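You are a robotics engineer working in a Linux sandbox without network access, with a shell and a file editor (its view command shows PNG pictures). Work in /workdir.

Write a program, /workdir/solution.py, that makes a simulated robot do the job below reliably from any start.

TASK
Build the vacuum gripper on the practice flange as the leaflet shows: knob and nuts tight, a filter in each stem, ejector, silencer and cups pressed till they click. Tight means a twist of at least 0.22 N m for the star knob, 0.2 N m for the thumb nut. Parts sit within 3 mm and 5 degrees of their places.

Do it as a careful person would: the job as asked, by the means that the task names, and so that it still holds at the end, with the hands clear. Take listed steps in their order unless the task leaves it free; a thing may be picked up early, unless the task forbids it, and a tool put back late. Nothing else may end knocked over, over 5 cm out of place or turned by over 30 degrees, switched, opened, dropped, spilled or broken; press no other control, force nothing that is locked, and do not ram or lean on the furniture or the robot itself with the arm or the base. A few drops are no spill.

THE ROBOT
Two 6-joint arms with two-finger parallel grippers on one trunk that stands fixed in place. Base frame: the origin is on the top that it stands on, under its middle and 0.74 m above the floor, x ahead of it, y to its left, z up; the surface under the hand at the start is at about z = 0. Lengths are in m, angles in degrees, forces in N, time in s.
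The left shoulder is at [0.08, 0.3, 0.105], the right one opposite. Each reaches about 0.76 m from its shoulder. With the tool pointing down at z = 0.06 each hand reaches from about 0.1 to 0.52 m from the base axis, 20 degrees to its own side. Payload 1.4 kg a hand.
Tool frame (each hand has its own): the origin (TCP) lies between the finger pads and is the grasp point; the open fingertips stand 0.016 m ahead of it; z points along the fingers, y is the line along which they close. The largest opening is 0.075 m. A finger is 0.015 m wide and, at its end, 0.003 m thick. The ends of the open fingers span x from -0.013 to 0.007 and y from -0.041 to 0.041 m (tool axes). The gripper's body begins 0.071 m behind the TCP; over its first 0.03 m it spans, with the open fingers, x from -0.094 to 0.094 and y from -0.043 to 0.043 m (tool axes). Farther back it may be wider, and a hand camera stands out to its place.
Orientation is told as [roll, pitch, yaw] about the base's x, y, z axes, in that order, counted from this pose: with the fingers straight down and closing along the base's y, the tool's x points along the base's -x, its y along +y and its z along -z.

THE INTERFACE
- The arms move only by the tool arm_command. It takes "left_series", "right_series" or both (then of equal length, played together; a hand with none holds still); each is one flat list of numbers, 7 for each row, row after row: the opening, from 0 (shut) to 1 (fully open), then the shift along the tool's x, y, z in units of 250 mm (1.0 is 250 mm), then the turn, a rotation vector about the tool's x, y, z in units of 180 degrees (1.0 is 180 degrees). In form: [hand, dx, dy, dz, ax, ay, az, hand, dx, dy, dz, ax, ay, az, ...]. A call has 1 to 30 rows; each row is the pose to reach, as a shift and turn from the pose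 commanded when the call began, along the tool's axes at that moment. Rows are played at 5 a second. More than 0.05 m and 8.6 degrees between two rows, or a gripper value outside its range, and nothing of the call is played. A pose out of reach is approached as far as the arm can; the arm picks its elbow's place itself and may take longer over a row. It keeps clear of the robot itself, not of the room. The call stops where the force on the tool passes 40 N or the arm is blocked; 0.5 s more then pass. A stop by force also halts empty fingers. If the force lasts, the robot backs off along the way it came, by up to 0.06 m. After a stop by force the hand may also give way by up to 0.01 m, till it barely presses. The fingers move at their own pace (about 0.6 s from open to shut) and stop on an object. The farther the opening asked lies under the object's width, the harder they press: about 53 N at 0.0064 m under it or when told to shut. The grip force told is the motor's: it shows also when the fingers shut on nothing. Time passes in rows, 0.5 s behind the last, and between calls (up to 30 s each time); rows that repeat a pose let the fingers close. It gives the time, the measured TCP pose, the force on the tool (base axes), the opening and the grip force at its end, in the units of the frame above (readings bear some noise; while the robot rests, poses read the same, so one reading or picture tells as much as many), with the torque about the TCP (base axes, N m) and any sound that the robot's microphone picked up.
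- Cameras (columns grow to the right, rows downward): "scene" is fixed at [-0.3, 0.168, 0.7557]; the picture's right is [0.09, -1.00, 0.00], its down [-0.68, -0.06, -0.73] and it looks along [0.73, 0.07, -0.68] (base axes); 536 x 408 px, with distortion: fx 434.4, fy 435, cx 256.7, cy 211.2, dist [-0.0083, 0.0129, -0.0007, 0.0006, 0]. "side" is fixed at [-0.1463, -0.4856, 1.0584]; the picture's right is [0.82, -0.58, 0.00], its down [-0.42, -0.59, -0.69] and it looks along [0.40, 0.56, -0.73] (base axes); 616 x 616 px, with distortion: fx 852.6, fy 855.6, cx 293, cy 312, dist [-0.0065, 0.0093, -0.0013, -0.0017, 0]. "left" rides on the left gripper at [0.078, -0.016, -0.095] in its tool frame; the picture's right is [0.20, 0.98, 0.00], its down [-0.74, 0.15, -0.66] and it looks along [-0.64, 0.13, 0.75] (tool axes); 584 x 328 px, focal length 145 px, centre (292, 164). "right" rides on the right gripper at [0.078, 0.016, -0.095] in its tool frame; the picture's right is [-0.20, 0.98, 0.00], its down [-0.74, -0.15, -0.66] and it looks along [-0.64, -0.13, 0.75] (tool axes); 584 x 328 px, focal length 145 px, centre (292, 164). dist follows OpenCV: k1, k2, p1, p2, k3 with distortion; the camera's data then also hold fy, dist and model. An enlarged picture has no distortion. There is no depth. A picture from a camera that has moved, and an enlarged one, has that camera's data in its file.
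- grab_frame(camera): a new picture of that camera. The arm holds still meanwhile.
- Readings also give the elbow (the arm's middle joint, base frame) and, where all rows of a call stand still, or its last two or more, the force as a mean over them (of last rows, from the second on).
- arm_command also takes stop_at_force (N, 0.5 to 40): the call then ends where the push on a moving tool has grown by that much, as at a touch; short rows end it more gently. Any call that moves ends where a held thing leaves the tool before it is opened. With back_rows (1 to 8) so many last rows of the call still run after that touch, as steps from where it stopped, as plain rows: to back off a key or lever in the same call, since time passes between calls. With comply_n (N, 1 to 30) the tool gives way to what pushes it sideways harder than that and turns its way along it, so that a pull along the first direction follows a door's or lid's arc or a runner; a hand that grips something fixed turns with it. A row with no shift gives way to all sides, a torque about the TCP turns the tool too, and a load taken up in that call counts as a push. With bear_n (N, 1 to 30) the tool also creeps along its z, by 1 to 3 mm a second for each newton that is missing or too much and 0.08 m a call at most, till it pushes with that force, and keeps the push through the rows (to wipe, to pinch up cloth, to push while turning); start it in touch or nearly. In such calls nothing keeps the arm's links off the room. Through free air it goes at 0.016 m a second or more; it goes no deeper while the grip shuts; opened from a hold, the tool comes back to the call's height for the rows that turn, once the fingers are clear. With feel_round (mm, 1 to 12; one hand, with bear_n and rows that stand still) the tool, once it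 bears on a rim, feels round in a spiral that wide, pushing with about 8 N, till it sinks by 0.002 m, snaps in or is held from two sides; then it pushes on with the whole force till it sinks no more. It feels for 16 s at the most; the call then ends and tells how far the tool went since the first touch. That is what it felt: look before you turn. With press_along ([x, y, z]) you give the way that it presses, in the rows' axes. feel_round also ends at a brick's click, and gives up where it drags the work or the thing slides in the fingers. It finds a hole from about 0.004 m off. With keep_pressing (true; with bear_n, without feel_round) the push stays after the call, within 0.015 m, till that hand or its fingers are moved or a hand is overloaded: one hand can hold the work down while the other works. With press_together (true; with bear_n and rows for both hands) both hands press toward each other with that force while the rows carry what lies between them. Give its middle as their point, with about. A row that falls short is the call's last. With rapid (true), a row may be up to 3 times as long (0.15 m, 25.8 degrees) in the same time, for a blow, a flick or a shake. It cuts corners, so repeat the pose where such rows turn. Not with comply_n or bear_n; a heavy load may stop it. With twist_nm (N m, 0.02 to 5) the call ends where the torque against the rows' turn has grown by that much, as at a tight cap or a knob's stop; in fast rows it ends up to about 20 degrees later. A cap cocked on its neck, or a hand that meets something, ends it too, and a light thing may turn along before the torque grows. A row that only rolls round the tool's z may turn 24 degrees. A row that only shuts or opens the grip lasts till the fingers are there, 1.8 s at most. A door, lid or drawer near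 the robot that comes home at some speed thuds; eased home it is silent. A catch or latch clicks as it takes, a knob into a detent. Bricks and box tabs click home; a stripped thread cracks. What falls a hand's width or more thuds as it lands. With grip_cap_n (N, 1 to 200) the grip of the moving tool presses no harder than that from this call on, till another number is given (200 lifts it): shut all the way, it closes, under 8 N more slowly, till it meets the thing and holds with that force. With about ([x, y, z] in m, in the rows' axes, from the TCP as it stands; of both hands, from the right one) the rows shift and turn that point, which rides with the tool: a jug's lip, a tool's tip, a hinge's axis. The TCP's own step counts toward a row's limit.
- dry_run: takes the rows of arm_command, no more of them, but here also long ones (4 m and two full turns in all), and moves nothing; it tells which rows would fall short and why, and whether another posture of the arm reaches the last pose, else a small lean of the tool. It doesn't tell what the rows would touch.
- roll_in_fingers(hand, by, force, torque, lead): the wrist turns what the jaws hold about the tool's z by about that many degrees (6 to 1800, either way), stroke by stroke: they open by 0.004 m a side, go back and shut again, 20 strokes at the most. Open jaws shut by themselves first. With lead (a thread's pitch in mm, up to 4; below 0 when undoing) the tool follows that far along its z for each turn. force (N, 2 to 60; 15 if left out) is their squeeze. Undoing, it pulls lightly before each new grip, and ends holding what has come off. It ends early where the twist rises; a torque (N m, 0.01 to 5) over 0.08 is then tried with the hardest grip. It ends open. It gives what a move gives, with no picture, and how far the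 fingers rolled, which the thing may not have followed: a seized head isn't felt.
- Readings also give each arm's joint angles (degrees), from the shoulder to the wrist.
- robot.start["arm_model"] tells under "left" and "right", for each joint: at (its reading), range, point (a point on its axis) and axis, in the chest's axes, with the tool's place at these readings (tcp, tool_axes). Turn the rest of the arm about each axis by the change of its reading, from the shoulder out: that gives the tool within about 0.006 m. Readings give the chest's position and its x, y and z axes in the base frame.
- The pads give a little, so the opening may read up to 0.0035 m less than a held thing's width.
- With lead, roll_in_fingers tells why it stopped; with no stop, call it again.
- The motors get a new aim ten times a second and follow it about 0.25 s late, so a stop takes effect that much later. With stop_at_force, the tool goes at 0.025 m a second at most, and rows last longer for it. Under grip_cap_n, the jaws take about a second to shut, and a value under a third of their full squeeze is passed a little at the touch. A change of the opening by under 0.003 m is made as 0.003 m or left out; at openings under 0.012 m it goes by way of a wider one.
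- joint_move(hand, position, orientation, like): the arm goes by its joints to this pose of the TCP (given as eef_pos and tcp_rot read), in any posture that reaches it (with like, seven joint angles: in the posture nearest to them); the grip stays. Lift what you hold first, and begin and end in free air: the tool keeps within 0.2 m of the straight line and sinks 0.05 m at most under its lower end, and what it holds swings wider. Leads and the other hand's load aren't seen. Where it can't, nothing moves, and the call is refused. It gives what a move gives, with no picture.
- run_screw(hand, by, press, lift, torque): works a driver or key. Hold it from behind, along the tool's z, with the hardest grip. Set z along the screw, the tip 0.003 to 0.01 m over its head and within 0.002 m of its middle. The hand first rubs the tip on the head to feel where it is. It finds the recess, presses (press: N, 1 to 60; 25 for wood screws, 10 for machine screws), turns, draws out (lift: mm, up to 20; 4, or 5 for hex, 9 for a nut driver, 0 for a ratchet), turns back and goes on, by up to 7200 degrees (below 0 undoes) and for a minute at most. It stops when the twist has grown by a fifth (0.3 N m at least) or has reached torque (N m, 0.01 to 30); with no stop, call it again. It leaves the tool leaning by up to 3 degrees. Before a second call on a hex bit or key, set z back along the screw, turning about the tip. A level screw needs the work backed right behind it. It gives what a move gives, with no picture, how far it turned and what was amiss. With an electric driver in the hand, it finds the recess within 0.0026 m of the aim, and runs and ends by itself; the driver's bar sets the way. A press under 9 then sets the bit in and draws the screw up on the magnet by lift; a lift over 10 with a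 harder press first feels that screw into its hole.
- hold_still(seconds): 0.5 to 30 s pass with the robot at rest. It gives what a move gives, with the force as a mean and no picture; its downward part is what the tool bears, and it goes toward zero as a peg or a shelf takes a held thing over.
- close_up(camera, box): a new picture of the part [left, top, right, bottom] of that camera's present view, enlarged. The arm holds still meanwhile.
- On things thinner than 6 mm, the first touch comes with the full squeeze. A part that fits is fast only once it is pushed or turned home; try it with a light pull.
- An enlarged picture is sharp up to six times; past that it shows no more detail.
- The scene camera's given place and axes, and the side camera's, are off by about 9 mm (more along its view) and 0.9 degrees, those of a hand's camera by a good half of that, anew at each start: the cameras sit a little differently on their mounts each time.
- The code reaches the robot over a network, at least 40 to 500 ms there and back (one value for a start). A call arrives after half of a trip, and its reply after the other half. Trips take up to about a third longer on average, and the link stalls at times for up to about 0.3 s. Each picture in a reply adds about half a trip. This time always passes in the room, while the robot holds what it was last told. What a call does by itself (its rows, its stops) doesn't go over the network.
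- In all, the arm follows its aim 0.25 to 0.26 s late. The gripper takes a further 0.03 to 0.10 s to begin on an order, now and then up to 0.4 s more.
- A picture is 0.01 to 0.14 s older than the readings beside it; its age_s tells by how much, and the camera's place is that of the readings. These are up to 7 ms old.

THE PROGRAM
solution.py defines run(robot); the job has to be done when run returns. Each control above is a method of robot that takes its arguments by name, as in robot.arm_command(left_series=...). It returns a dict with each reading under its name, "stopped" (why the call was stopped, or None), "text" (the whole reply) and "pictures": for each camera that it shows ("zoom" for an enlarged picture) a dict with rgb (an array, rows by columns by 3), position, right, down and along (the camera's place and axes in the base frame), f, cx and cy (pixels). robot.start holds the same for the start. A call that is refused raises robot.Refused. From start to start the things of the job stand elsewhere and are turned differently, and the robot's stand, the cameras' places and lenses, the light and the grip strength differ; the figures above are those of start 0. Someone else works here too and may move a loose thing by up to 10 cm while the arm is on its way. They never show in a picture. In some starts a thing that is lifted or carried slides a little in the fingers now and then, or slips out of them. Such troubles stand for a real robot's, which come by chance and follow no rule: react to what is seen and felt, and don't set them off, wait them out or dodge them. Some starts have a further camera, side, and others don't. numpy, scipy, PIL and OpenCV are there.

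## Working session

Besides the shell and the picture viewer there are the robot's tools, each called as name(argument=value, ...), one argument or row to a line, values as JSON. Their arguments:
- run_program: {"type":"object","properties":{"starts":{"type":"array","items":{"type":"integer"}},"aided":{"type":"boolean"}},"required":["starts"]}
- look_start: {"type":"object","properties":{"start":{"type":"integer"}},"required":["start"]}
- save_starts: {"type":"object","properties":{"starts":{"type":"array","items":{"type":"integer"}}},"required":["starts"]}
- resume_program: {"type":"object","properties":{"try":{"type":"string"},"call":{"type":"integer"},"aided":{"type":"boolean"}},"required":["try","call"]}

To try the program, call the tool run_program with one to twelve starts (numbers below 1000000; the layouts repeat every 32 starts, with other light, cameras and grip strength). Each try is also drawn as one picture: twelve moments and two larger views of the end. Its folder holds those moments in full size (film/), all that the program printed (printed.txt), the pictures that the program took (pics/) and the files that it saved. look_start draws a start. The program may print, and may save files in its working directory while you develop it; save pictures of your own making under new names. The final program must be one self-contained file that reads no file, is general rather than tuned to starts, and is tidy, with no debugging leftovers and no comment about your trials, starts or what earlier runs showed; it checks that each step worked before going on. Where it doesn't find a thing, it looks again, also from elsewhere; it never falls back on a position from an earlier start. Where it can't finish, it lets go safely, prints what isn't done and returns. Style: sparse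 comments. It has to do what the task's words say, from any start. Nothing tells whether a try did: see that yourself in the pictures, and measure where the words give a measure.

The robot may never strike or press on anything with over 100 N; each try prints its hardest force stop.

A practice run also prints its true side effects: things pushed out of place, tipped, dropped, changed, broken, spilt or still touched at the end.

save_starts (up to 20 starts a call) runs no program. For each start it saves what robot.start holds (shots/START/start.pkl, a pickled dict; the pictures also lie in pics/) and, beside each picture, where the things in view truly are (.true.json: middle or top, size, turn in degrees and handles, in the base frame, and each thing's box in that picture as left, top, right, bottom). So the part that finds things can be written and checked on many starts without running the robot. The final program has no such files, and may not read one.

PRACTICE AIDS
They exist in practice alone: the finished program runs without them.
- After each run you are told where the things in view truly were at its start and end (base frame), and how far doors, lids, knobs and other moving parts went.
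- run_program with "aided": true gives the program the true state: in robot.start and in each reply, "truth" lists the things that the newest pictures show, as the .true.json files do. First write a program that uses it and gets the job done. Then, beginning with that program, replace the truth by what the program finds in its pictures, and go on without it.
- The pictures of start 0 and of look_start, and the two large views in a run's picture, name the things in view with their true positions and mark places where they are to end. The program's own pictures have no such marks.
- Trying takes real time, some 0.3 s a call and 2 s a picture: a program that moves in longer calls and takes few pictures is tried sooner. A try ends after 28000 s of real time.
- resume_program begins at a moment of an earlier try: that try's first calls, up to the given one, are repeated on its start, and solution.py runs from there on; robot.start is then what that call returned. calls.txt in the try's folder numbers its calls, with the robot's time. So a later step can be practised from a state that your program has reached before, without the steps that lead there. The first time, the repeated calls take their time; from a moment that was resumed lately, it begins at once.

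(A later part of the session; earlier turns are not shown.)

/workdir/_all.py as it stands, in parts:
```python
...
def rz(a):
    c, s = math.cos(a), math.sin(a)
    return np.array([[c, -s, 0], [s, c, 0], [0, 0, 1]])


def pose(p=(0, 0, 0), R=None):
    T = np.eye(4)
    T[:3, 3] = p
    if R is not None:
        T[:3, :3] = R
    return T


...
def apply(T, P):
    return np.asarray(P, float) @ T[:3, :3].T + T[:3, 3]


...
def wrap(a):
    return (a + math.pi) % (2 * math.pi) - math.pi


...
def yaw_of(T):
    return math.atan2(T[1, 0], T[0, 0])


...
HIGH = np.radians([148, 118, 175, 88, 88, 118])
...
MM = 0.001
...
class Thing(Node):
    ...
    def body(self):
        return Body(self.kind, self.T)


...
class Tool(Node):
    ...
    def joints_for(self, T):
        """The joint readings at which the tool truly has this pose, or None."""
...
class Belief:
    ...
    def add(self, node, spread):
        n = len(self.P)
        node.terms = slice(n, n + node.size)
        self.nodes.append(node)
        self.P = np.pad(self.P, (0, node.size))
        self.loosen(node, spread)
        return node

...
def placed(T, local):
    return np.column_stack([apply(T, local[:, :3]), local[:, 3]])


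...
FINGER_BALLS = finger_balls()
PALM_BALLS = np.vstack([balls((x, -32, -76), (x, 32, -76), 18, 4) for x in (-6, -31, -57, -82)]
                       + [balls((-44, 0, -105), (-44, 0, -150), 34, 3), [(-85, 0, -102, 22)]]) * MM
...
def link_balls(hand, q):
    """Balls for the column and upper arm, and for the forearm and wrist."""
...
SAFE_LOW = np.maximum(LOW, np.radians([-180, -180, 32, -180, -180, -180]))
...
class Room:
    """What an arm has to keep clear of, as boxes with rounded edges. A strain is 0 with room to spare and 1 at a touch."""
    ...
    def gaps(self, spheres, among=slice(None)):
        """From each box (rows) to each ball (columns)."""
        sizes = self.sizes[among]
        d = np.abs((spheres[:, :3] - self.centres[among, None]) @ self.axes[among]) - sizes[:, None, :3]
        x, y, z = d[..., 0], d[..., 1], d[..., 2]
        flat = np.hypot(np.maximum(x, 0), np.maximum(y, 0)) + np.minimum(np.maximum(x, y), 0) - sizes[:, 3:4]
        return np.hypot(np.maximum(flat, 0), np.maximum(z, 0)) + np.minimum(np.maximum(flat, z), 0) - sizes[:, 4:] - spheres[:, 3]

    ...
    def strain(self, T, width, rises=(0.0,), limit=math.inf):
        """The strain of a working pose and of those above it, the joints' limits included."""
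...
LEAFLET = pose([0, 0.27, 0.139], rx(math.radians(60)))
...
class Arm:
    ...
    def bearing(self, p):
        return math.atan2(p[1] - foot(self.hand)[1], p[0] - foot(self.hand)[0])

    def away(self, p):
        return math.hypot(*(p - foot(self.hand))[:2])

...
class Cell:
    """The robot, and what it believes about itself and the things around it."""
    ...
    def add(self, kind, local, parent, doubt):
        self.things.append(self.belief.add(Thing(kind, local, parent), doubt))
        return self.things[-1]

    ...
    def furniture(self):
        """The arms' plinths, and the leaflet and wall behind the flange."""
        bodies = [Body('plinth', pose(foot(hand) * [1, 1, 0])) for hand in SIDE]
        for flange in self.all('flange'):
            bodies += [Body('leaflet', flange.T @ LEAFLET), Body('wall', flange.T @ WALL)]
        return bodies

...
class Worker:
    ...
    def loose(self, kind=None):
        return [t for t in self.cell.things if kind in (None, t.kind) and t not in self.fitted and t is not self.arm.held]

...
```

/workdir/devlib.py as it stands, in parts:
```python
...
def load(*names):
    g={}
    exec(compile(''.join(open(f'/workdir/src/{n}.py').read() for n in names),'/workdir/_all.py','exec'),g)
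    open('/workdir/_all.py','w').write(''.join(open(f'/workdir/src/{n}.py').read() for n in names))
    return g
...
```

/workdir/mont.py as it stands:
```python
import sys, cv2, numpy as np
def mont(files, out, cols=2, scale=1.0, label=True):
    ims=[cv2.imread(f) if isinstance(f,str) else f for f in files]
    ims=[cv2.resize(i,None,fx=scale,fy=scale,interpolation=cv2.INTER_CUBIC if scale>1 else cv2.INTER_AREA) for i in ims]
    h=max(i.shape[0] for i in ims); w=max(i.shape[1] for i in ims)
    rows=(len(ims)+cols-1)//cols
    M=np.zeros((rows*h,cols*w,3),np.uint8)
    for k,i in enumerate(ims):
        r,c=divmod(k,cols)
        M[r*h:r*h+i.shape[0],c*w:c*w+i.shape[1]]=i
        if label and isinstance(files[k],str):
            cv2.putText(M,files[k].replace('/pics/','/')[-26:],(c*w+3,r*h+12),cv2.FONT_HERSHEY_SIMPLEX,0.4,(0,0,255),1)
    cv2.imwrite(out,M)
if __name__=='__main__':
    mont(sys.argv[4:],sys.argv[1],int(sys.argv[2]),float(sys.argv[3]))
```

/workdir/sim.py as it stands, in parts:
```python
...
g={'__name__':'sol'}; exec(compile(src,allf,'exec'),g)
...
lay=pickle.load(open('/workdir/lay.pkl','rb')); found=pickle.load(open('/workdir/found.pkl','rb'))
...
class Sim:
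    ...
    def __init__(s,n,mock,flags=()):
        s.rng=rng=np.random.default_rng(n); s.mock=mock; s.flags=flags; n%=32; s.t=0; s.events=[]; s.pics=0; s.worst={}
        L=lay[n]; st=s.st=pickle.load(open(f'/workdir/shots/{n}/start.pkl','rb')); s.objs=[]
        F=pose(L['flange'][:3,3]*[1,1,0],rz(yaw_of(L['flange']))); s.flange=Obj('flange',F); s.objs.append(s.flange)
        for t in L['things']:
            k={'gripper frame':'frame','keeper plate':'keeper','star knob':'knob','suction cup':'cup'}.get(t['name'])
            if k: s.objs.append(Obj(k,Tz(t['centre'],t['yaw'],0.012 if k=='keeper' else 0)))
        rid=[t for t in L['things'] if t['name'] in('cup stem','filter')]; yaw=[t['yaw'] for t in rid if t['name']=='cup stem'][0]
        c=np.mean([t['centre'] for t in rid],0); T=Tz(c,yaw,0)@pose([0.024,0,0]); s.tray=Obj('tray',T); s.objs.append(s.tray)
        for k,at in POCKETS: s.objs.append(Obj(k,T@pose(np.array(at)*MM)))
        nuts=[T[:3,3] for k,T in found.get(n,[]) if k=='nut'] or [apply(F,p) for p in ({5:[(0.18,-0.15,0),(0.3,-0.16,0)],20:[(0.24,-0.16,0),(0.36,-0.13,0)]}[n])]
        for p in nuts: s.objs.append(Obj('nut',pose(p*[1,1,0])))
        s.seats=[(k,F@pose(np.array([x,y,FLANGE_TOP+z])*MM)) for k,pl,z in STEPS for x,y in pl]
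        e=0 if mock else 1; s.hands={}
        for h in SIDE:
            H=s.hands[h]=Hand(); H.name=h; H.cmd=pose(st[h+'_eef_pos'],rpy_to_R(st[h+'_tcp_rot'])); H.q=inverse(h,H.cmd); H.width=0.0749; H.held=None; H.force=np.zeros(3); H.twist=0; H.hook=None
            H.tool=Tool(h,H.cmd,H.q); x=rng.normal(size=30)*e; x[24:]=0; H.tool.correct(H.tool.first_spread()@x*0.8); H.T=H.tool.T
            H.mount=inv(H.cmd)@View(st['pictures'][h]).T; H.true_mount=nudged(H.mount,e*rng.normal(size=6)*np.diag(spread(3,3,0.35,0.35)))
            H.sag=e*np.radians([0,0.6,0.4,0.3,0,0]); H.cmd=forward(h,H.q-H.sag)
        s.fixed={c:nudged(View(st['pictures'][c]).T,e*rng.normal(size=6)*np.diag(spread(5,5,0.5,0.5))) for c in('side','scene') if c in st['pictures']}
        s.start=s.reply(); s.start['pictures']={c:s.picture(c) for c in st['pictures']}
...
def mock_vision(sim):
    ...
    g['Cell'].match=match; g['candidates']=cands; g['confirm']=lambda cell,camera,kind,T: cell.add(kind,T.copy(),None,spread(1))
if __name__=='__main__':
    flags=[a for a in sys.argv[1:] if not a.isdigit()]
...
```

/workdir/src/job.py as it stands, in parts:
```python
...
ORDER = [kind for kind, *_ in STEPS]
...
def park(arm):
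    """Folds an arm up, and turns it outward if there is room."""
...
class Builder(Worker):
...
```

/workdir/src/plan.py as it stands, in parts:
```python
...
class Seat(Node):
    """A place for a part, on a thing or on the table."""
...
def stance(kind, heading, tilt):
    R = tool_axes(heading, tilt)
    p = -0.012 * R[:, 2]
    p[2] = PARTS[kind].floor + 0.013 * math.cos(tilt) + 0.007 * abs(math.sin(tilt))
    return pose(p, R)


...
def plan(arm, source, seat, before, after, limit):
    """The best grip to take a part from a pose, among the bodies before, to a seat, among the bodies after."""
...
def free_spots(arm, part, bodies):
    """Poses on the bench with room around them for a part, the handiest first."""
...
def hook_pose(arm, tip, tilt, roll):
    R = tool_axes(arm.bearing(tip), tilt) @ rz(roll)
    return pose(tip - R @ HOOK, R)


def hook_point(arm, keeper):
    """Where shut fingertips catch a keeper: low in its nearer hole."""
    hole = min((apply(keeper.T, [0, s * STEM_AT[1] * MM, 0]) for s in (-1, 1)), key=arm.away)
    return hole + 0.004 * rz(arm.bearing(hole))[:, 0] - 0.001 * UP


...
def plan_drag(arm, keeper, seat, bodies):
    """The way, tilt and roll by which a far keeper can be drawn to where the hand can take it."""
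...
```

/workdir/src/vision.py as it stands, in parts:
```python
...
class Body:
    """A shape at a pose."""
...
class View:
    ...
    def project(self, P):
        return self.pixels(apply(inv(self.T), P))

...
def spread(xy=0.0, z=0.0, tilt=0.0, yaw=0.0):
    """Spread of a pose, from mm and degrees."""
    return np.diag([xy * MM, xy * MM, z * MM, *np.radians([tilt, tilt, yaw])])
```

View /workdir/v/top.png

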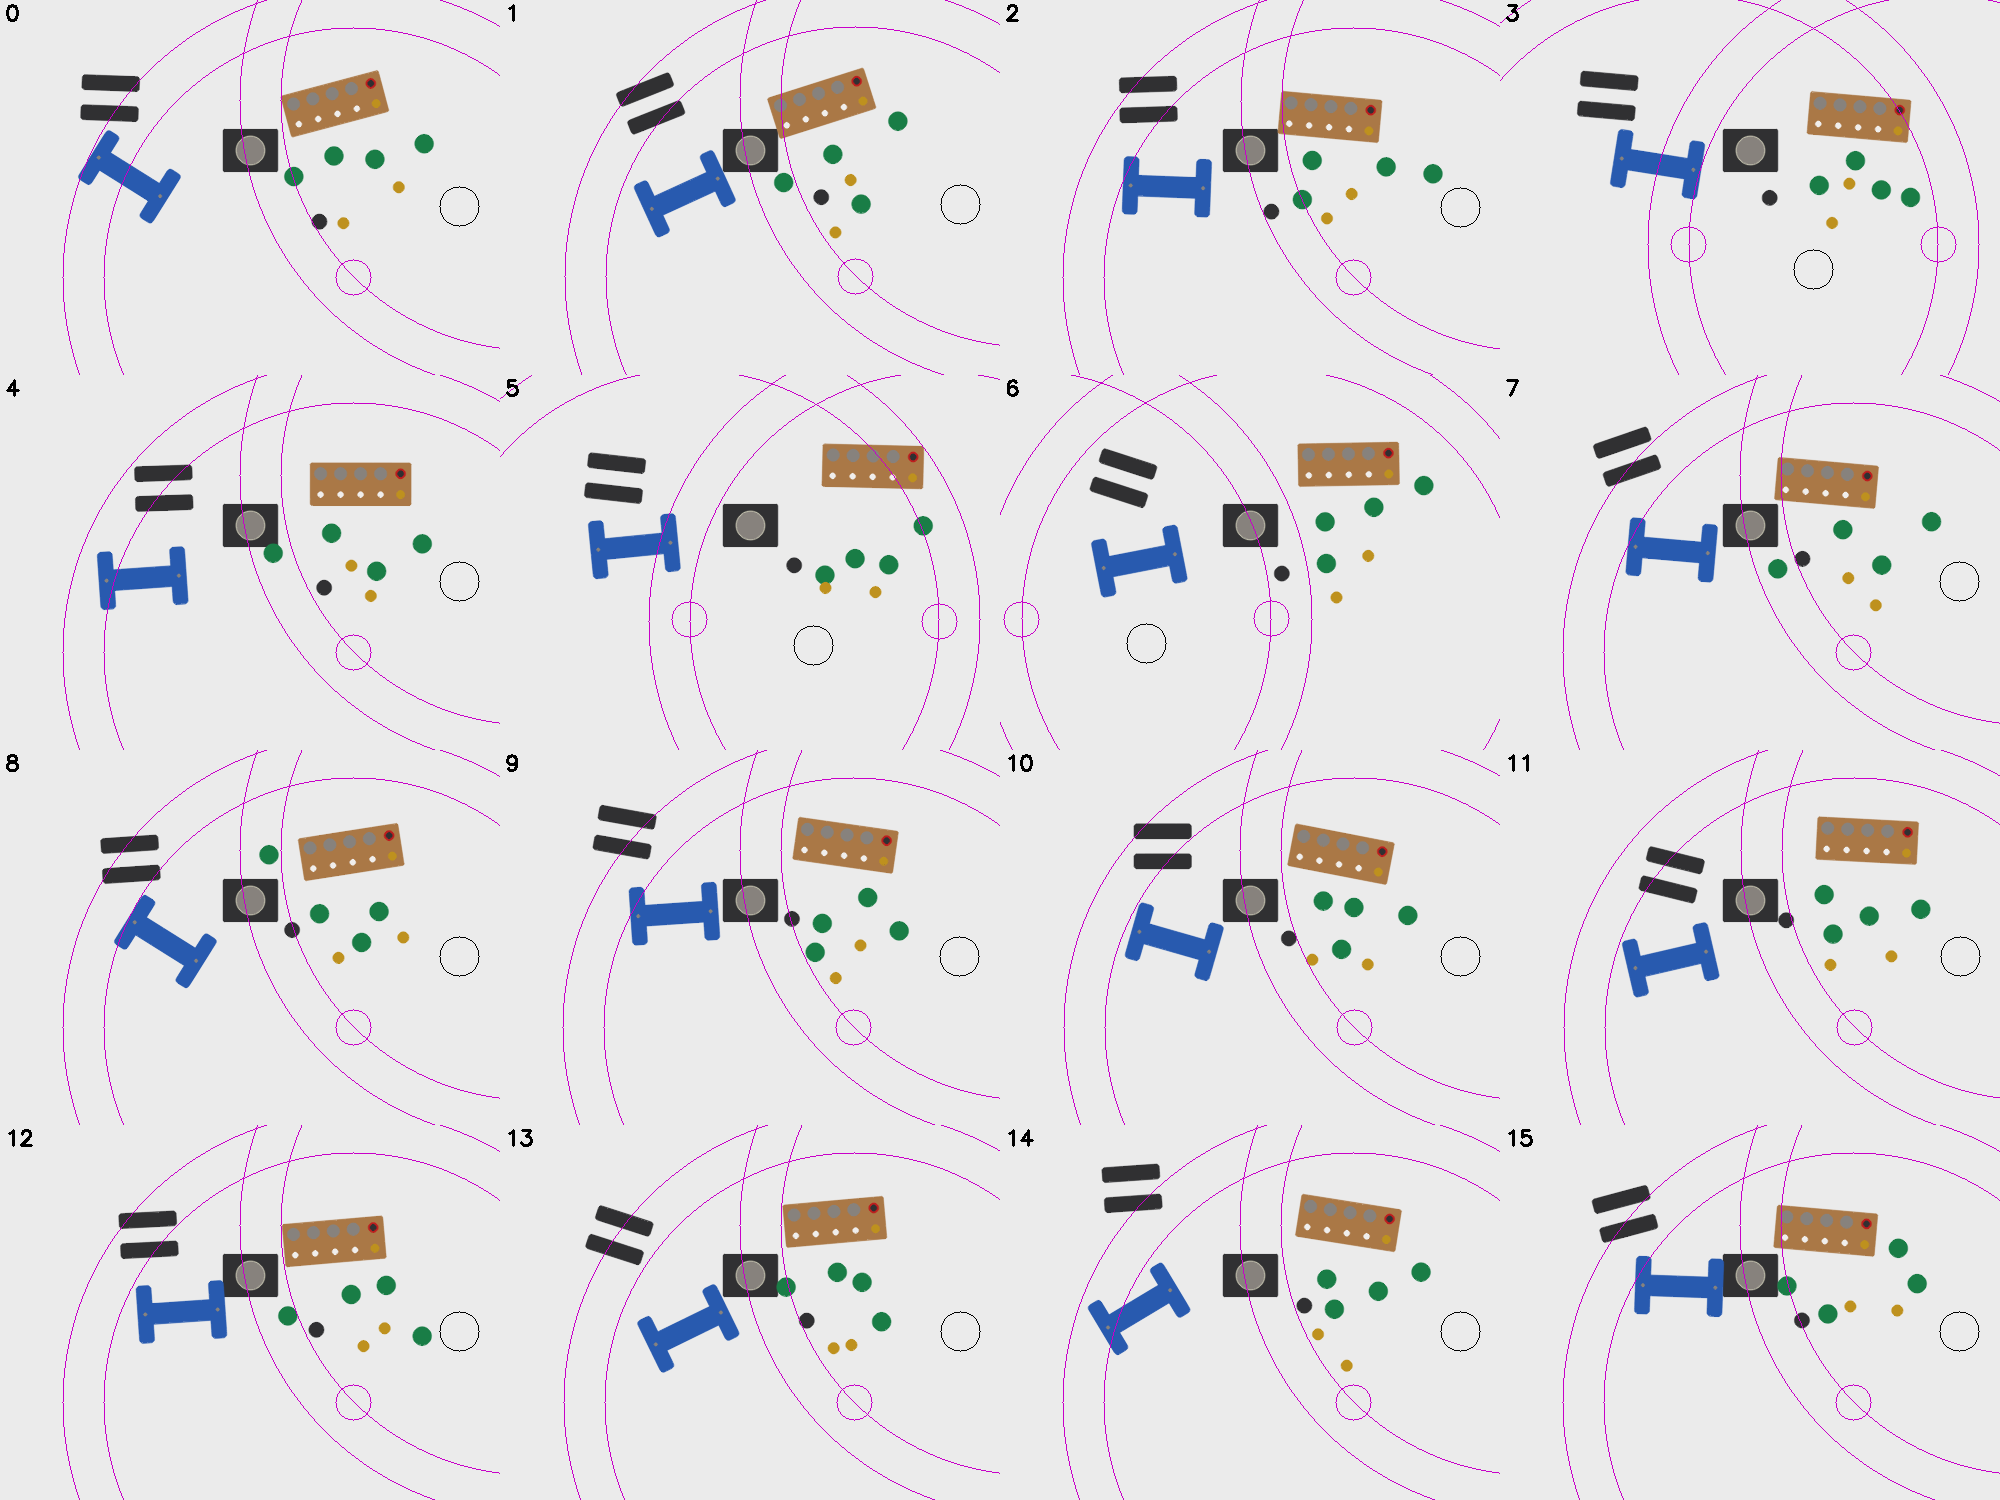

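```bash
cd /workdir; cat > study.py <<'E'
import sim; from sim import *
import sys
g['note']=lambda *a:None
def setup(n):
    S=Sim(n,True); mock_vision(S); g['KEEP']=False
    os.makedirs('/tmp/s/x',exist_ok=True); os.chdir('/tmp/s/x'); g['SPY']=g['Spy'](S)
    cell=Cell(g['SPY']); fl=cell.add('flange',S.flange.T,None,spread(1)); B=Builder(cell,fl)
    park(next(a for a in cell.arms if a is not B.arm))
    for o in S.objs[1:]: cell.add(o.kind,o.T,None,spread(1))
    return S,cell,B
def fit(B,upto):
    for s in B.seats:
        if ORDER.index(s.kind)<=ORDER.index(upto) and not s.part:
            t=B.loose(s.kind)[0]; t.local=s.T; s.part=t; B.fitted.append(t)
if __name__=='__main__':
  for n in map(int,sys.argv[1:]):
    S,cell,B=setup(n); arm=B.arm; seat=B.seats[6]; out=[]
    ks=sorted(B.loose('keeper'),key=lambda t:arm.away(t.p))
    for stage in ('knob','stem'):
        fit(B,stage)
        for i,k in enumerate(ks):
            bodies=[t.body() for t in cell.things if t not in ks[:i+1]]
            gr=plan(arm,k.T,seat,bodies,bodies,0.95)
            sp=min((plan(arm,k.T,Seat('keeper',T),bodies,bodies,0.95) for T in free_spots(arm,k,bodies)[:1]),key=lambda x:x.cost)
            t0=time.time(); d=plan_drag(arm,k,seat,bodies)
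            out.append(f"{stage[0]}{i}: {gr.cost:4.2f} {sp.cost:4.2f} {'drag' if d else '  - '}")
    print(n,[round(arm.away(k.p),3) for k in ks],' | '.join(out),flush=True)
E
export OMP_NUM_THREADS=1; (python3 study.py $(seq 0 15) > /tmp/a.txt 2>&1 &) ; python3 study.py $(seq 16 31) > /tmp/b.txt 2>&1; sleep 8; cat /tmp/a.txt /tmp/b.txt | cut -c1-300
```

```text
0 [0.707, 0.748] k0:  inf  inf drag | k1:  inf  inf   -  | s0:  inf  inf drag | s1:  inf  inf   - 
1 [0.613, 0.677] k0:  inf  inf   -  | k1:  inf  inf   -  | s0:  inf  inf   -  | s1:  inf  inf   - 
2 [0.63, 0.678] k0:  inf  inf   -  | k1:  inf  inf   -  | s0:  inf  inf   -  | s1:  inf  inf   - 
3 [0.378, 0.437] k0: 0.42 0.21 drag | k1: 0.44 0.18 drag | s0: 0.42 0.21 drag | s1: 0.44 0.18 drag
4 [0.58, 0.628] k0:  inf  inf   -  | k1:  inf  inf   -  | s0:  inf  inf   -  | s1:  inf  inf   - 
5 [0.355, 0.415] k0: 0.42 0.21 drag | k1: 0.43 0.18 drag | s0: 0.42 0.21 drag | s1: 0.43 0.18 drag
6 [0.477, 0.508] k0: 0.33 0.08 drag | k1: 0.38 0.16 drag | s0: 0.33 0.08 drag | s1: 0.38 0.16 drag
7 [0.689, 0.751] k0:  inf  inf drag | k1:  inf  inf   -  | s0:  inf  inf   -  | s1:  inf  inf   - 
8 [0.649, 0.696] k0:  inf  inf   -  | k1:  inf  inf drag | s0:  inf  inf drag | s1:  inf  inf drag
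9 [0.706, 0.743] k0:  inf  inf drag | k1:  inf  inf   -  | s0:  inf  inf drag | s1:  inf  inf   - 
10 [0.61, 0.659] k0:  inf  inf   -  | k1:  inf  inf   -  | s0:  inf  inf   -  | s1:  inf  inf   - 
11 [0.558, 0.589] k0:  inf  inf   -  | k1: 1.19 1.08   -  | s0:  inf  inf   -  | s1: 1.19 1.08   - 
12 [0.613, 0.662] k0:  inf  inf   -  | k1:  inf  inf   -  | s0:  inf  inf   -  | s1:  inf  inf   - 
13 [0.683, 0.704] k0:  inf  inf drag | k1:  inf  inf drag | s0:  inf  inf drag | s1:  inf  inf drag
14 [0.715, 0.769] k0:  inf  inf   -  | k1:  inf  inf   -  | s0:  inf  inf   -  | s1:  inf  inf   - 
15 [0.684, 0.742] k0:  inf  inf drag | k1:  inf  inf   -  | s0:  inf  inf   -  | s1:  inf  inf   - 
16 [0.706, 0.752] k0:  inf  inf drag | k1:  inf  inf   -  | s0:  inf  inf drag | s1:  inf  inf   - 
17 [0.641, 0.65] k0: 0.90 1.33   -  | k1:  inf  inf   -  | s0: 0.90 1.33   -  | s1:  inf  inf   - 
18 [0.698, 0.748] k0:  inf  inf drag | k1:  inf  inf   -  | s0:  inf  inf drag | s1:  inf  inf   - 
19 [0.604, 0.638] k0:  inf  inf   -  | k1:  inf  inf   -  | s0:  inf  inf   -  | s1:  inf  inf   - 
20 [0.611, 0.674] k0:  inf  inf   -  | k1:  inf  inf   -  | s0:  inf  inf   -  | s1:  inf  inf   - 
21 [0.58, 0.631] k0:  inf  inf   -  | k1:  inf  inf   -  | s0:  inf  inf   -  | s1:  inf  inf   - 
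22 [0.718, 0.76] k0:  inf  inf drag | k1:  inf  inf   -  | s0:  inf  inf drag | s1:  inf  inf   - 
23 [0.648, 0.699] k0:  inf  inf   -  | k1:  inf  inf   -  | s0:  inf  inf   -  | s1:  inf  inf   - 
24 [0.665, 0.723] k0:  inf  inf   -  | k1:  inf  inf   -  | s0:  inf  inf   -  | s1:  inf  inf   - 
25 [0.663, 0.729] k0:  inf  inf   -  | k1:  inf  inf   -  | s0:  inf  inf   -  | s1:  inf  inf   - 
26 [0.643, 0.707] k0:  inf  inf   -  | k1:  inf  inf   -  | s0:  inf  inf   -  | s1:  inf  inf   - 
27 [0.722, 0.774] k0:  inf  inf   -  | k1:  inf  inf   -  | s0:  inf  inf   -  | s1:  inf  inf   - 
28 [0.656, 0.693] k0:  inf  inf drag | k1:  inf  inf drag | s0:  inf  inf drag | s1:  inf  inf drag
29 [0.605, 0.669] k0:  inf  inf   -  | k1:  inf  inf   -  | s0:  inf  inf   -  | s1:  inf  inf   - 
30 [0.73, 0.759] k0:  inf  inf drag | k1:  inf  inf   -  | s0:  inf  inf   -  | s1:  inf  inf   - 
31 [0.641, 0.647] k0: 0.84 1.27 drag | k1:  inf  inf   -  | s0: 0.84 1.27 drag | s1:  inf  inf   - 
```

```bash
cd /workdir; rm -f v/*.png; ls shots/1/pics shots/14/pics; python3 mont.py v/a.png 3 1.2 shots/1/pics/*scene.png shots/14/pics/*scene.png shots/20/pics/*scene.png start0/pics/000_side.png shots/1/pics/*left.png shots/14/pics/*left.png
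```

```text
shots/1/pics:
000_left.json
000_left.png
000_left.true.json
000_right.json
000_right.png
000_right.true.json
000_scene.json
000_scene.png
000_scene.true.json
000_side.json
000_side.png
000_side.true.json

shots/14/pics:
000_left.json
000_left.png
000_left.true.json
000_right.json
000_right.png
000_right.true.json
000_scene.json
000_scene.png
000_scene.true.json
000_side.json
000_side.png
000_side.true.json
```

View /workdir/v/a.png

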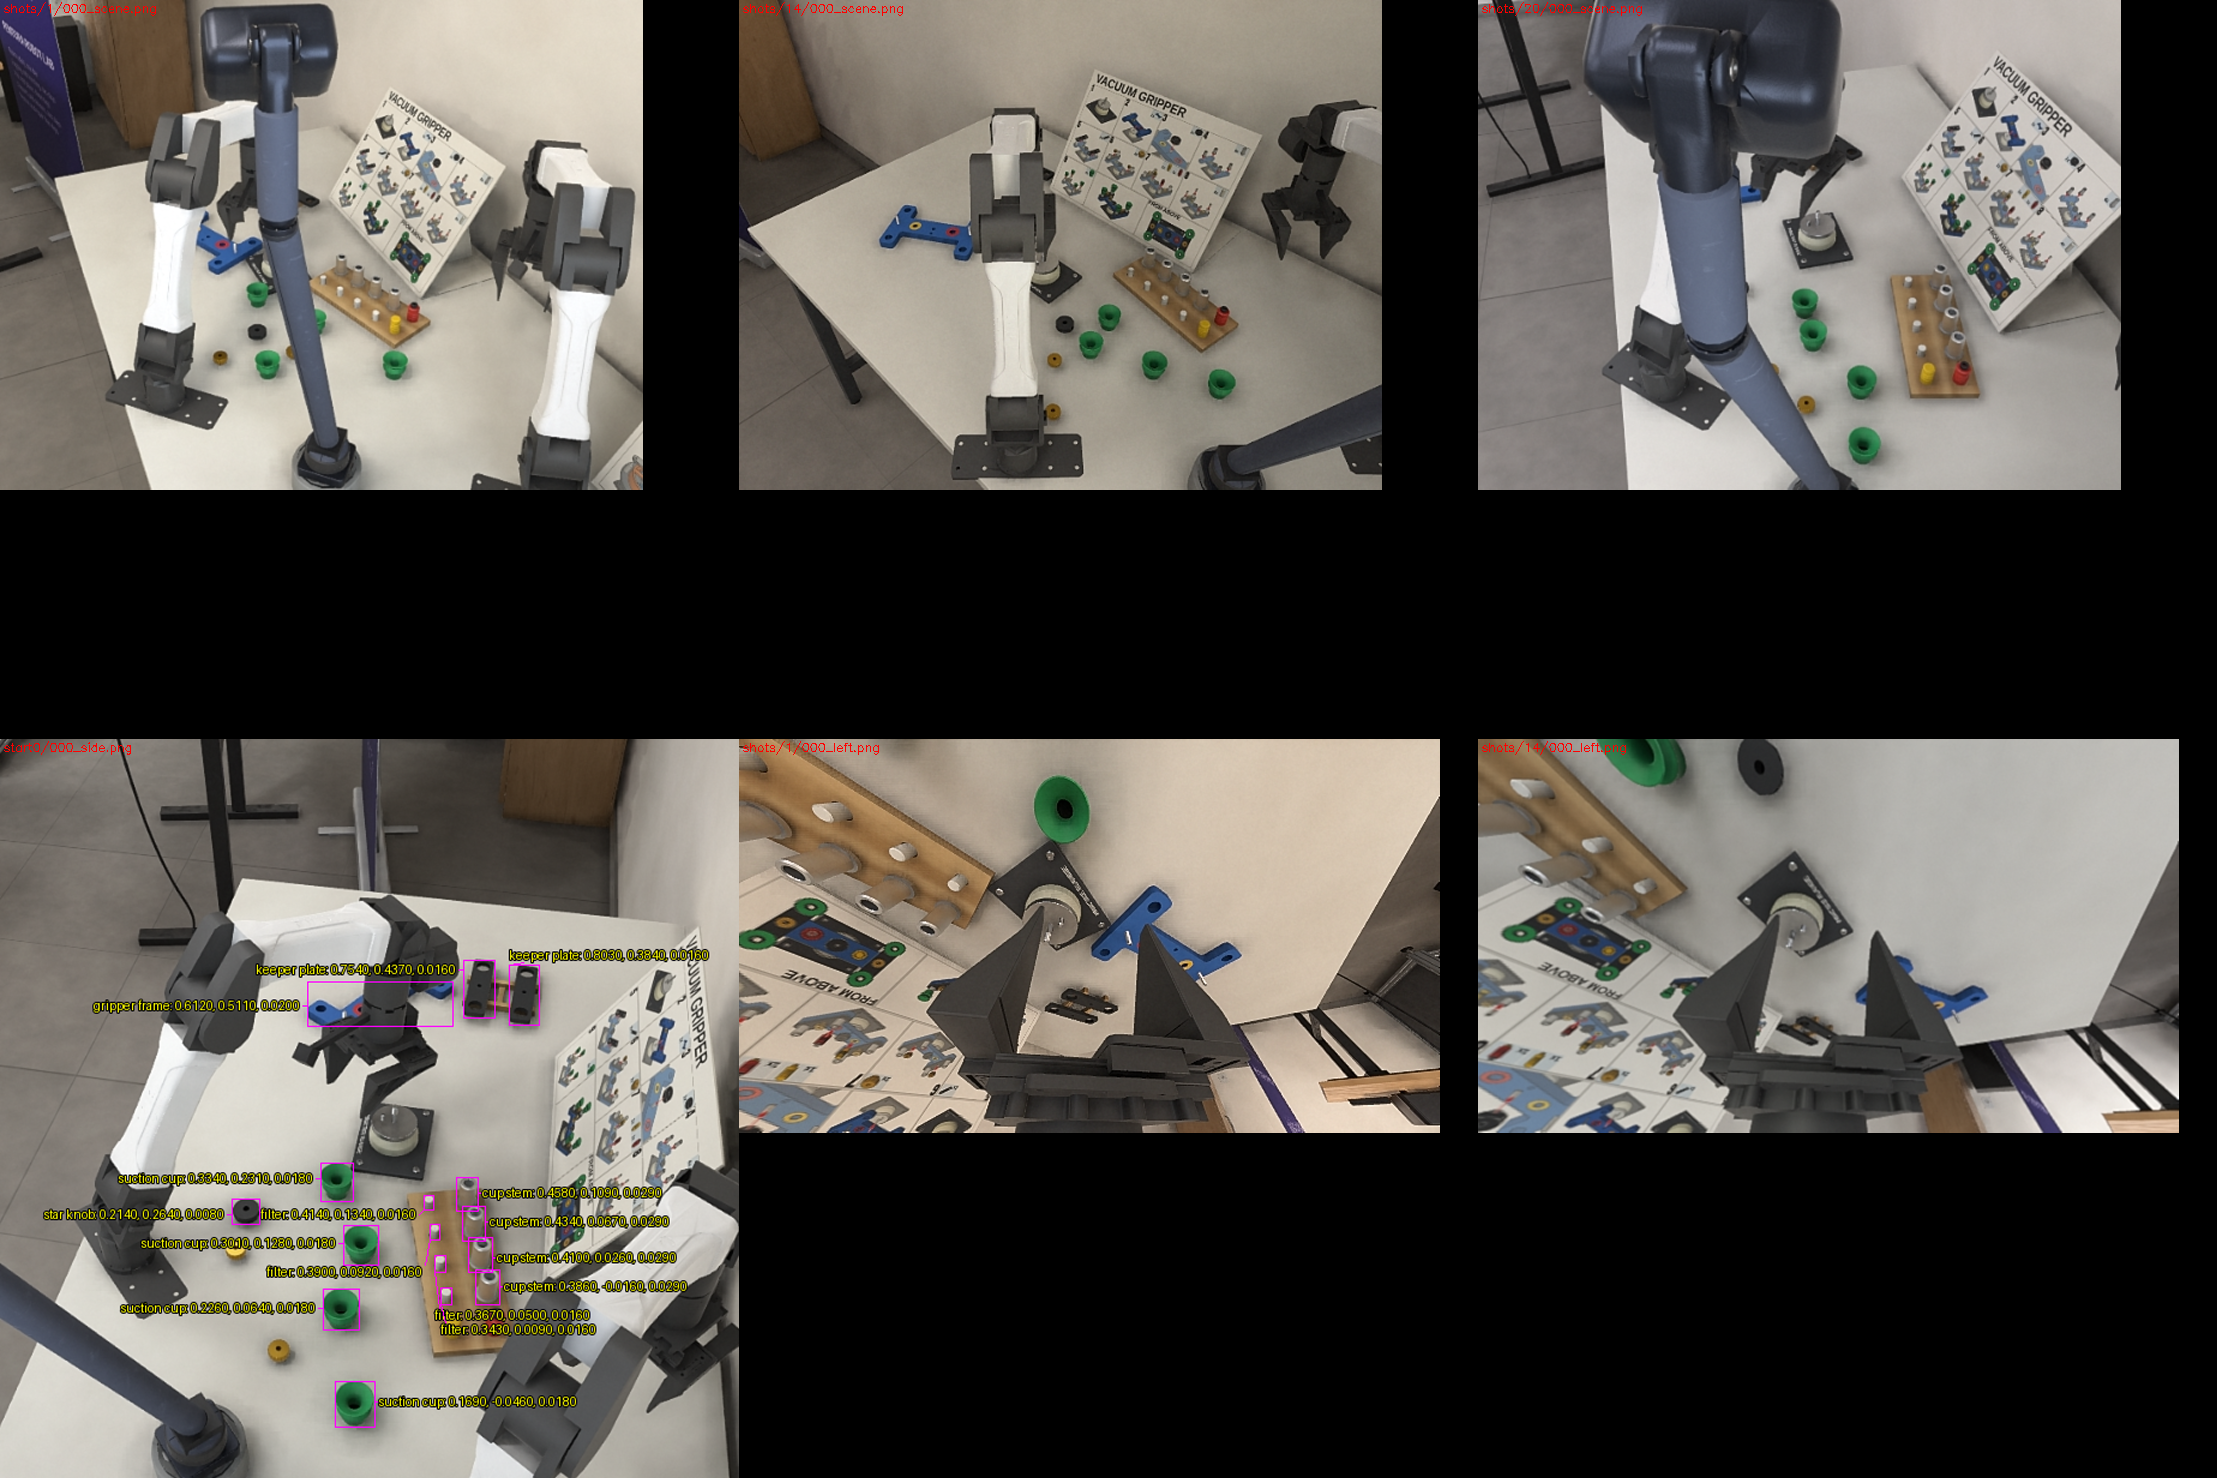

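```bash
cd /workdir; cat > study2.py <<'E'
from study import *
S,cell,B=setup(1); arm=B.arm
room=Room(arm,[]); cell.things.clear(); room=Room(arm,[Body('nut',pose([0,2,0]))])
print('max distance of hook tip at z=11 / 0.5; rows tilt, cols roll')
for tilt in (30,35,40,45,50,55,60,65,70,75):
    row=[]
    for roll in (0,30,45,60,75,90,-45,-60,-90):
        r=[]
        for z in (0.011,0.0005):
            ok=[d for d in np.arange(0.3,0.85,0.005) if room.strain(hook_pose(arm,np.array([0.06+d,0.3,z]),math.radians(tilt),math.radians(roll)),0,(0,0.024))<0.9]
            r.append(f'{max(ok)*1e3:3.0f}' if ok else '  -')
        row.append('/'.join(r))
    print(tilt,'  '.join(row))
print('keeper grip: max distance; rows tilt, cols heading offset')
for z in (0.012,0):
  for tilt in (16,28,33,37,41,45):
    row=[]
    for off in (0,15,30,45,60,75,-30,-60):
        ok=[d for d in np.arange(0.3,0.85,0.005) if room.strain(pose([0.06+d,0.3,z])@stance('keeper',math.radians(off),math.radians(tilt)),0.05,(0,0.02,0.045))<0.9]
        row.append(f'{max(ok)*1e3:3.0f}' if ok else '  -')
    print(z,tilt,'  '.join(row))
E
python3 study2.py; grep -rn -i "hook\|drag" old/src1/*.py | head -20
```

```text
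max distance of hook tip at z=11 / 0.5; rows tilt, cols roll
30 585/585  590/590  595/600  605/610  615/620  630/630  595/600  605/610  630/630
35 605/610  610/615  620/620  630/630  640/640  650/655  620/620  630/630  650/655
40 630/635  635/640  640/645  650/655  660/665  670/675  640/645  650/655  670/675
45 650/655  655/660  665/665  670/675  680/685  690/695  665/665  670/675  690/695
50   -/  -  680/  -  685/  -  690/695  700/700  710/710  685/685  690/695  710/710
55   -/  -    -/  -    -/  -  710/  -  715/720  725/725  705/705  710/710  725/725
60   -/  -    -/  -    -/  -    -/  -  735/  -  740/  -  720/  -  725/730  740/  -
65   -/  -    -/  -    -/  -    -/  -  745/  -    -/  -    -/  -  740/  -    -/  -
70   -/  -    -/  -    -/  -    -/  -    -/  -    -/  -    -/  -    -/  -    -/  -
75   -/  -    -/  -    -/  -    -/  -    -/  -    -/  -    -/  -    -/  -    -/  -
keeper grip: max distance; rows tilt, cols heading offset
0.012 16 510  505  505  500  495  485  505  495
0.012 28 565  560  555  540  520  500  555  520
0.012 33 590  585  575  555  530  500  575  530
0.012 37 610  605  590  570  540  505  590  540
0.012 41 625  620  605  580  550  510  605  550
0.012 45 645  640  625  595  555  510  625  555
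0 16 515  510  510  505  500  490  510  500
0 28 570  565  560  545  525  505  560  525
0 33 595  590  580  560  535  505  580  535
0 37 610  610  595  575  545  510  595  545
0 41 630  625  610  585  555  515  610  555
0 45 650  645  625  600  560  515  625  560
old/src1/x0.py:202:def hook_pose(arm, tip, roll, least=25):
old/src1/x0.py:215:def drag(W, kp, to, roll):
old/src1/x0.py:221:    T, t = hook_pose(L, hole() + 0.05 * UP - 0.04 * out(), roll); note('tilt', t)
old/src1/x0.py:225:    T, t = hook_pose(L, hole() + 0.008 * out() + 0.025 * UP, roll); note('tilt', t)
old/src1/x0.py:226:    A = lambda: hook_pose(L, hole() + 0.004 * out() - 0.001 * UP, roll, t)[0]
old/src1/x0.py:231:    checkpoint(W, 'hooked')
old/src1/x0.py:236:        st = L.line(hook_pose(L, p - dip * UP, roll, t - int(s * 100))[0], 0.007)
old/src1/x0.py:239:        note('drag', st, p * 1e3, tip * 1e3, L.force, ktruth())
```

```bash
cd /workdir; cat > study2.py <<'E'
from study import *
import collections
def why(room,T,width):
    q=room.arm.tool.joints_for(T)
    if q is None: return 'far'
    if (q<SAFE_LOW).any() or (q>HIGH).any(): return 'limit'
    finger = FINGER_BALLS + [0, width / 2, 0, 0]
    out=[]
    for name,Bs,m in (('fin',placed(T,np.vstack([finger,finger*[1,-1,1,1]])),0.008),('palm',placed(T,room.body[:len(PALM_BALLS)]),0.018),('cam',placed(T,room.body[len(PALM_BALLS):]),0.018),('fore',link_balls(room.arm.hand,q)[1],0.035)):
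        G=room.gaps(Bs).min(1); k=G.argmin(); out.append((G[k]/m,name+'-'+(room.names[k] if k<len(room.names) else 'robot')))
        if name!='fin': out.append(((Bs[:,2]-Bs[:,3]).min()/m,name+'-table'))
    return min(out)[1] if min(out)[0]<0.1 else 'ok'
def mkroom(arm,bodies):
    r=Room(arm,bodies); r.names=[b.kind for b in bodies+arm.cell.furniture() for _ in b.shape.solids]; return r
if __name__=='__main__':
  for n in map(int,sys.argv[1:]):
    S,cell,B=setup(n); arm=B.arm; seat=B.seats[6]
    ks=sorted(B.loose('keeper'),key=lambda t:arm.away(t.p))
    fit(B,'knob')
    for i,k in enumerate(ks):
        bodies=[t.body() for t in cell.things if t not in ks[:i+1]]
        room=mkroom(arm,bodies); start=hook_point(arm,k)
        print(n,i,'hole %.3f'%arm.away(start),'yaw %.0f'%math.degrees(wrap(2*(yaw_of(k.T)+np.pi/2-arm.bearing(k.p)))/2),{r:dict(collections.Counter(why(room,hook_pose(arm,start,math.radians(t),math.radians(r)),0) for t in range(30,70,3))) for r in (60,-60,90)})
E
python3 study2.py 0 1 2 4 7 10 14 27
```

```text
0 0 hole 0.669 yaw 32 {60: {'far': 4, 'limit': 1, 'ok': 5, 'cam-table': 4}, -60: {'far': 4, 'limit': 1, 'ok': 9}, 90: {'far': 3, 'ok': 7, 'fore-frame': 4}}
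0 1 hole 0.712 yaw 37 {60: {'far': 8, 'ok': 2, 'cam-table': 4}, -60: {'far': 8, 'ok': 6}, 90: {'far': 7, 'ok': 5, 'fore-frame': 2}}
1 0 hole 0.594 yaw 60 {60: {'ok': 2, 'palm-frame': 10, 'cam-frame': 1, 'cam-table': 1}, -60: {'ok': 8, 'cam-frame': 6}, 90: {'palm-frame': 14}}
1 1 hole 0.660 yaw 63 {60: {'far': 4, 'ok': 6, 'cam-table': 4}, -60: {'far': 4, 'ok': 8, 'fore-frame': 2}, 90: {'far': 2, 'ok': 9, 'fore-frame': 3}}
2 0 hole 0.597 yaw 40 {60: {'ok': 5, 'palm-frame': 7, 'cam-table': 2}, -60: {'ok': 5, 'cam-frame': 9}, 90: {'ok': 1, 'palm-frame': 13}}
2 1 hole 0.648 yaw 45 {60: {'far': 3, 'ok': 7, 'cam-table': 4}, -60: {'far': 3, 'ok': 9, 'fore-frame': 2}, 90: {'far': 1, 'ok': 10, 'fore-frame': 2, 'palm-frame': 1}}
4 0 hole 0.547 yaw 40 {60: {'palm-frame': 7, 'fin-frame': 7}, -60: {'ok': 3, 'palm-frame': 11}, 90: {'fin-frame': 12, 'palm-frame': 2}}
4 1 hole 0.598 yaw 45 {60: {'ok': 6, 'palm-frame': 1, 'cam-frame': 6, 'cam-table': 1}, -60: {'ok': 6, 'palm-frame': 8}, 90: {'ok': 1, 'palm-frame': 11, 'cam-frame': 1, 'fore-knob': 1}}
7 0 hole 0.669 yaw 58 {60: {'far': 4, 'limit': 1, 'ok': 5, 'cam-table': 4}, -60: {'far': 4, 'limit': 1, 'ok': 8, 'fore-frame': 1}, 90: {'far': 3, 'ok': 7, 'fore-frame': 2, 'palm-frame': 2}}
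7 1 hole 0.732 yaw 61 {60: {'far': 10, 'fin-leaflet': 4}, -60: {'far': 10, 'fin-leaflet': 4}, 90: {'far': 9, 'fin-leaflet': 5}}
10 0 hole 0.577 yaw 41 {60: {'palm-frame': 14}, -60: {'ok': 5, 'palm-frame': 9}, 90: {'palm-frame': 14}}
10 1 hole 0.629 yaw 46 {60: {'far': 1, 'ok': 6, 'cam-frame': 5, 'cam-table': 2}, -60: {'far': 1, 'ok': 10, 'fore-frame': 3}, 90: {'ok': 11, 'cam-frame': 3}}
14 0 hole 0.685 yaw 46 {60: {'far': 6, 'ok': 4, 'cam-table': 4}, -60: {'far': 6, 'ok': 7, 'fore-frame': 1}, 90: {'far': 4, 'fin-leaflet': 5, 'ok': 5}}
14 1 hole 0.742 yaw 50 {60: {'far': 11, 'limit': 1, 'fin-leaflet': 2}, -60: {'far': 11, 'limit': 1, 'fin-leaflet': 2}, 90: {'far': 10, 'fin-leaflet': 4}}
27 0 hole 0.691 yaw 45 {60: {'far': 6, 'ok': 4, 'cam-table': 4}, -60: {'far': 6, 'ok': 6, 'fore-frame': 2}, 90: {'far': 5, 'ok': 6, 'fin-leaflet': 3}}
27 1 hole 0.746 yaw 49 {60: {'far': 12, 'fin-leaflet': 2}, -60: {'far': 12, 'fin-leaflet': 2}, 90: {'far': 10, 'limit': 1, 'fin-leaflet': 3}}
```

```bash
cd /workdir; cat tfind.py | head -50; cat > leaf.py <<'E'
from sim import *
ims=[]
for n in map(int,sys.argv[1:]):
    L=lay[n]; st=pickle.load(open(f'/workdir/shots/{n}/start.pkl','rb')); F=pose(L['flange'][:3,3]*[1,1,0],rz(yaw_of(L['flange'])))
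    for c in ('scene','side'):
        if c not in st['pictures']: ims.append(np.zeros((420,700,3),np.uint8)); continue
        v=View(st['pictures'][c]); 
        if c in L['cams']: v.T=L['cams'][c]
        x,y=np.meshgrid(np.arange(-350,350),np.arange(210,-210,-1)); P=apply(F@LEAFLET,np.dstack([x,y,0*x])*MM)
        im=cv2.remap(v.rgb,v.project(P).astype(np.float32),None,cv2.INTER_CUBIC)[:,:,::-1].copy()
        cv2.rectangle(im,(140,61),(560,358),(255,0,255),1); cv2.putText(im,f'{n} {c}',(5,20),0,0.7,(0,0,255),2); ims.append(im)
while len(ims)%3: ims.append(ims[0]*0)
cv2.imwrite('/workdir/v/a.png',np.vstack([np.hstack(ims[i:i+3]) for i in range(0,len(ims),3)]))
E
rm -f v/*.png; python3 leaf.py 7 14 27 22 16 9
```

```text
"""finder on the saved start pictures; close-ups are enlarged crops"""
import sys, os, pickle, time, numpy as np, cv2
from devlib import load
g=load('kin','shapes','vision','world','room','arm','find','plan','skills','job','dbg')
lay=pickle.load(open('/workdir/lay.pkl','rb'))
class Still:
    Refused=Exception
    def __init__(s,n): s.start=pickle.load(open(f'/workdir/shots/{n}/start.pkl','rb'))
    def grab_frame(s,camera): return {'pictures':{camera:s.start['pictures'][camera]},'text':'','stopped':None}
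    def close_up(s,camera,box):
        p=s.start['pictures'][camera]; h,w=p['rgb'].shape[:2]; l,t,r,b=box; k=min(w/(r-l),h/(b-t))
        v=g['View'](p); M=np.array([[k,0,-k*(l-0.5)-0.5],[0,k*v.f[0]/v.f[1],-k*v.f[0]/v.f[1]*(t-0.5)-0.5]])
        q={a:p[a] for a in('position','right','down','along')}
        q.update(rgb=cv2.warpAffine(v.rgb,M,(w,h),flags=cv2.INTER_CUBIC),f=p['f']*k,cx=(p['cx']-l)*k,cy=(p['cy']-t)*k*v.f[0]/v.f[1])
        return {'pictures':{'zoom':q},'text':'','stopped':None}
box=g['Camera'].box; g['Camera'].box=lambda s,p,m: box(s,p,2)
out={}
for n in map(int,sys.argv[1:]) if sys.argv[1:] else range(32):
    d=f'/tmp/f/{n}'; os.system(f'rm -rf {d}; mkdir -p {d}'); os.chdir(d); t0=time.time()
    g['NOTES']=open('notes.txt','w'); spy=g['SPY']=g['Spy'](Still(n))
    cell=g['Cell'](spy)
    try: fl=g['find_flange'](cell)
    except AttributeError: print(n,'NO FLANGE'); continue
    b=g['Builder'](cell,fl)
    for cam in [b.arm.camera]+cell.fixed: b.scan(cam)
    names={'frame':'gripper frame','keeper':'keeper plate','knob':'star knob','cup':'suction cup','stem':'cup stem'}
    msg=[]
    for t in cell.things:
        if t.kind in names:
            e=min(np.linalg.norm(t.p[:2]-x['centre'][:2]) for x in lay[n]['things'] if x['name']==names[t.kind]) if any(x['name']==names[t.kind] for x in lay[n]['things']) else 9
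            if e>0.015: msg.append(f'{t.kind} off {e*1e3:.0f}')
            if t.kind=='frame':
                y=[x['yaw'] for x in lay[n]['things'] if x['name']=='gripper frame']
                if y and abs(g['wrap'](g['yaw_of'](t.T)-np.radians(y[0])))>0.1: msg.append('frame yaw')
    e=g['gap'](fl.T,lay[n]['flange'])
    print(n,b.arm.hand,'flange',np.round(e[:2]*1e3),round(np.degrees(e[5])),'lacking',[(k,len(cell.all(k))) for k in b.lacking()],msg,'calls',spy.n,'%.1fs'%(time.time()-t0),flush=True)
    out[n]=[(t.kind,t.T) for t in cell.things]
if not sys.argv[1:]: pickle.dump(out,open('/workdir/found.pkl','wb'))
```

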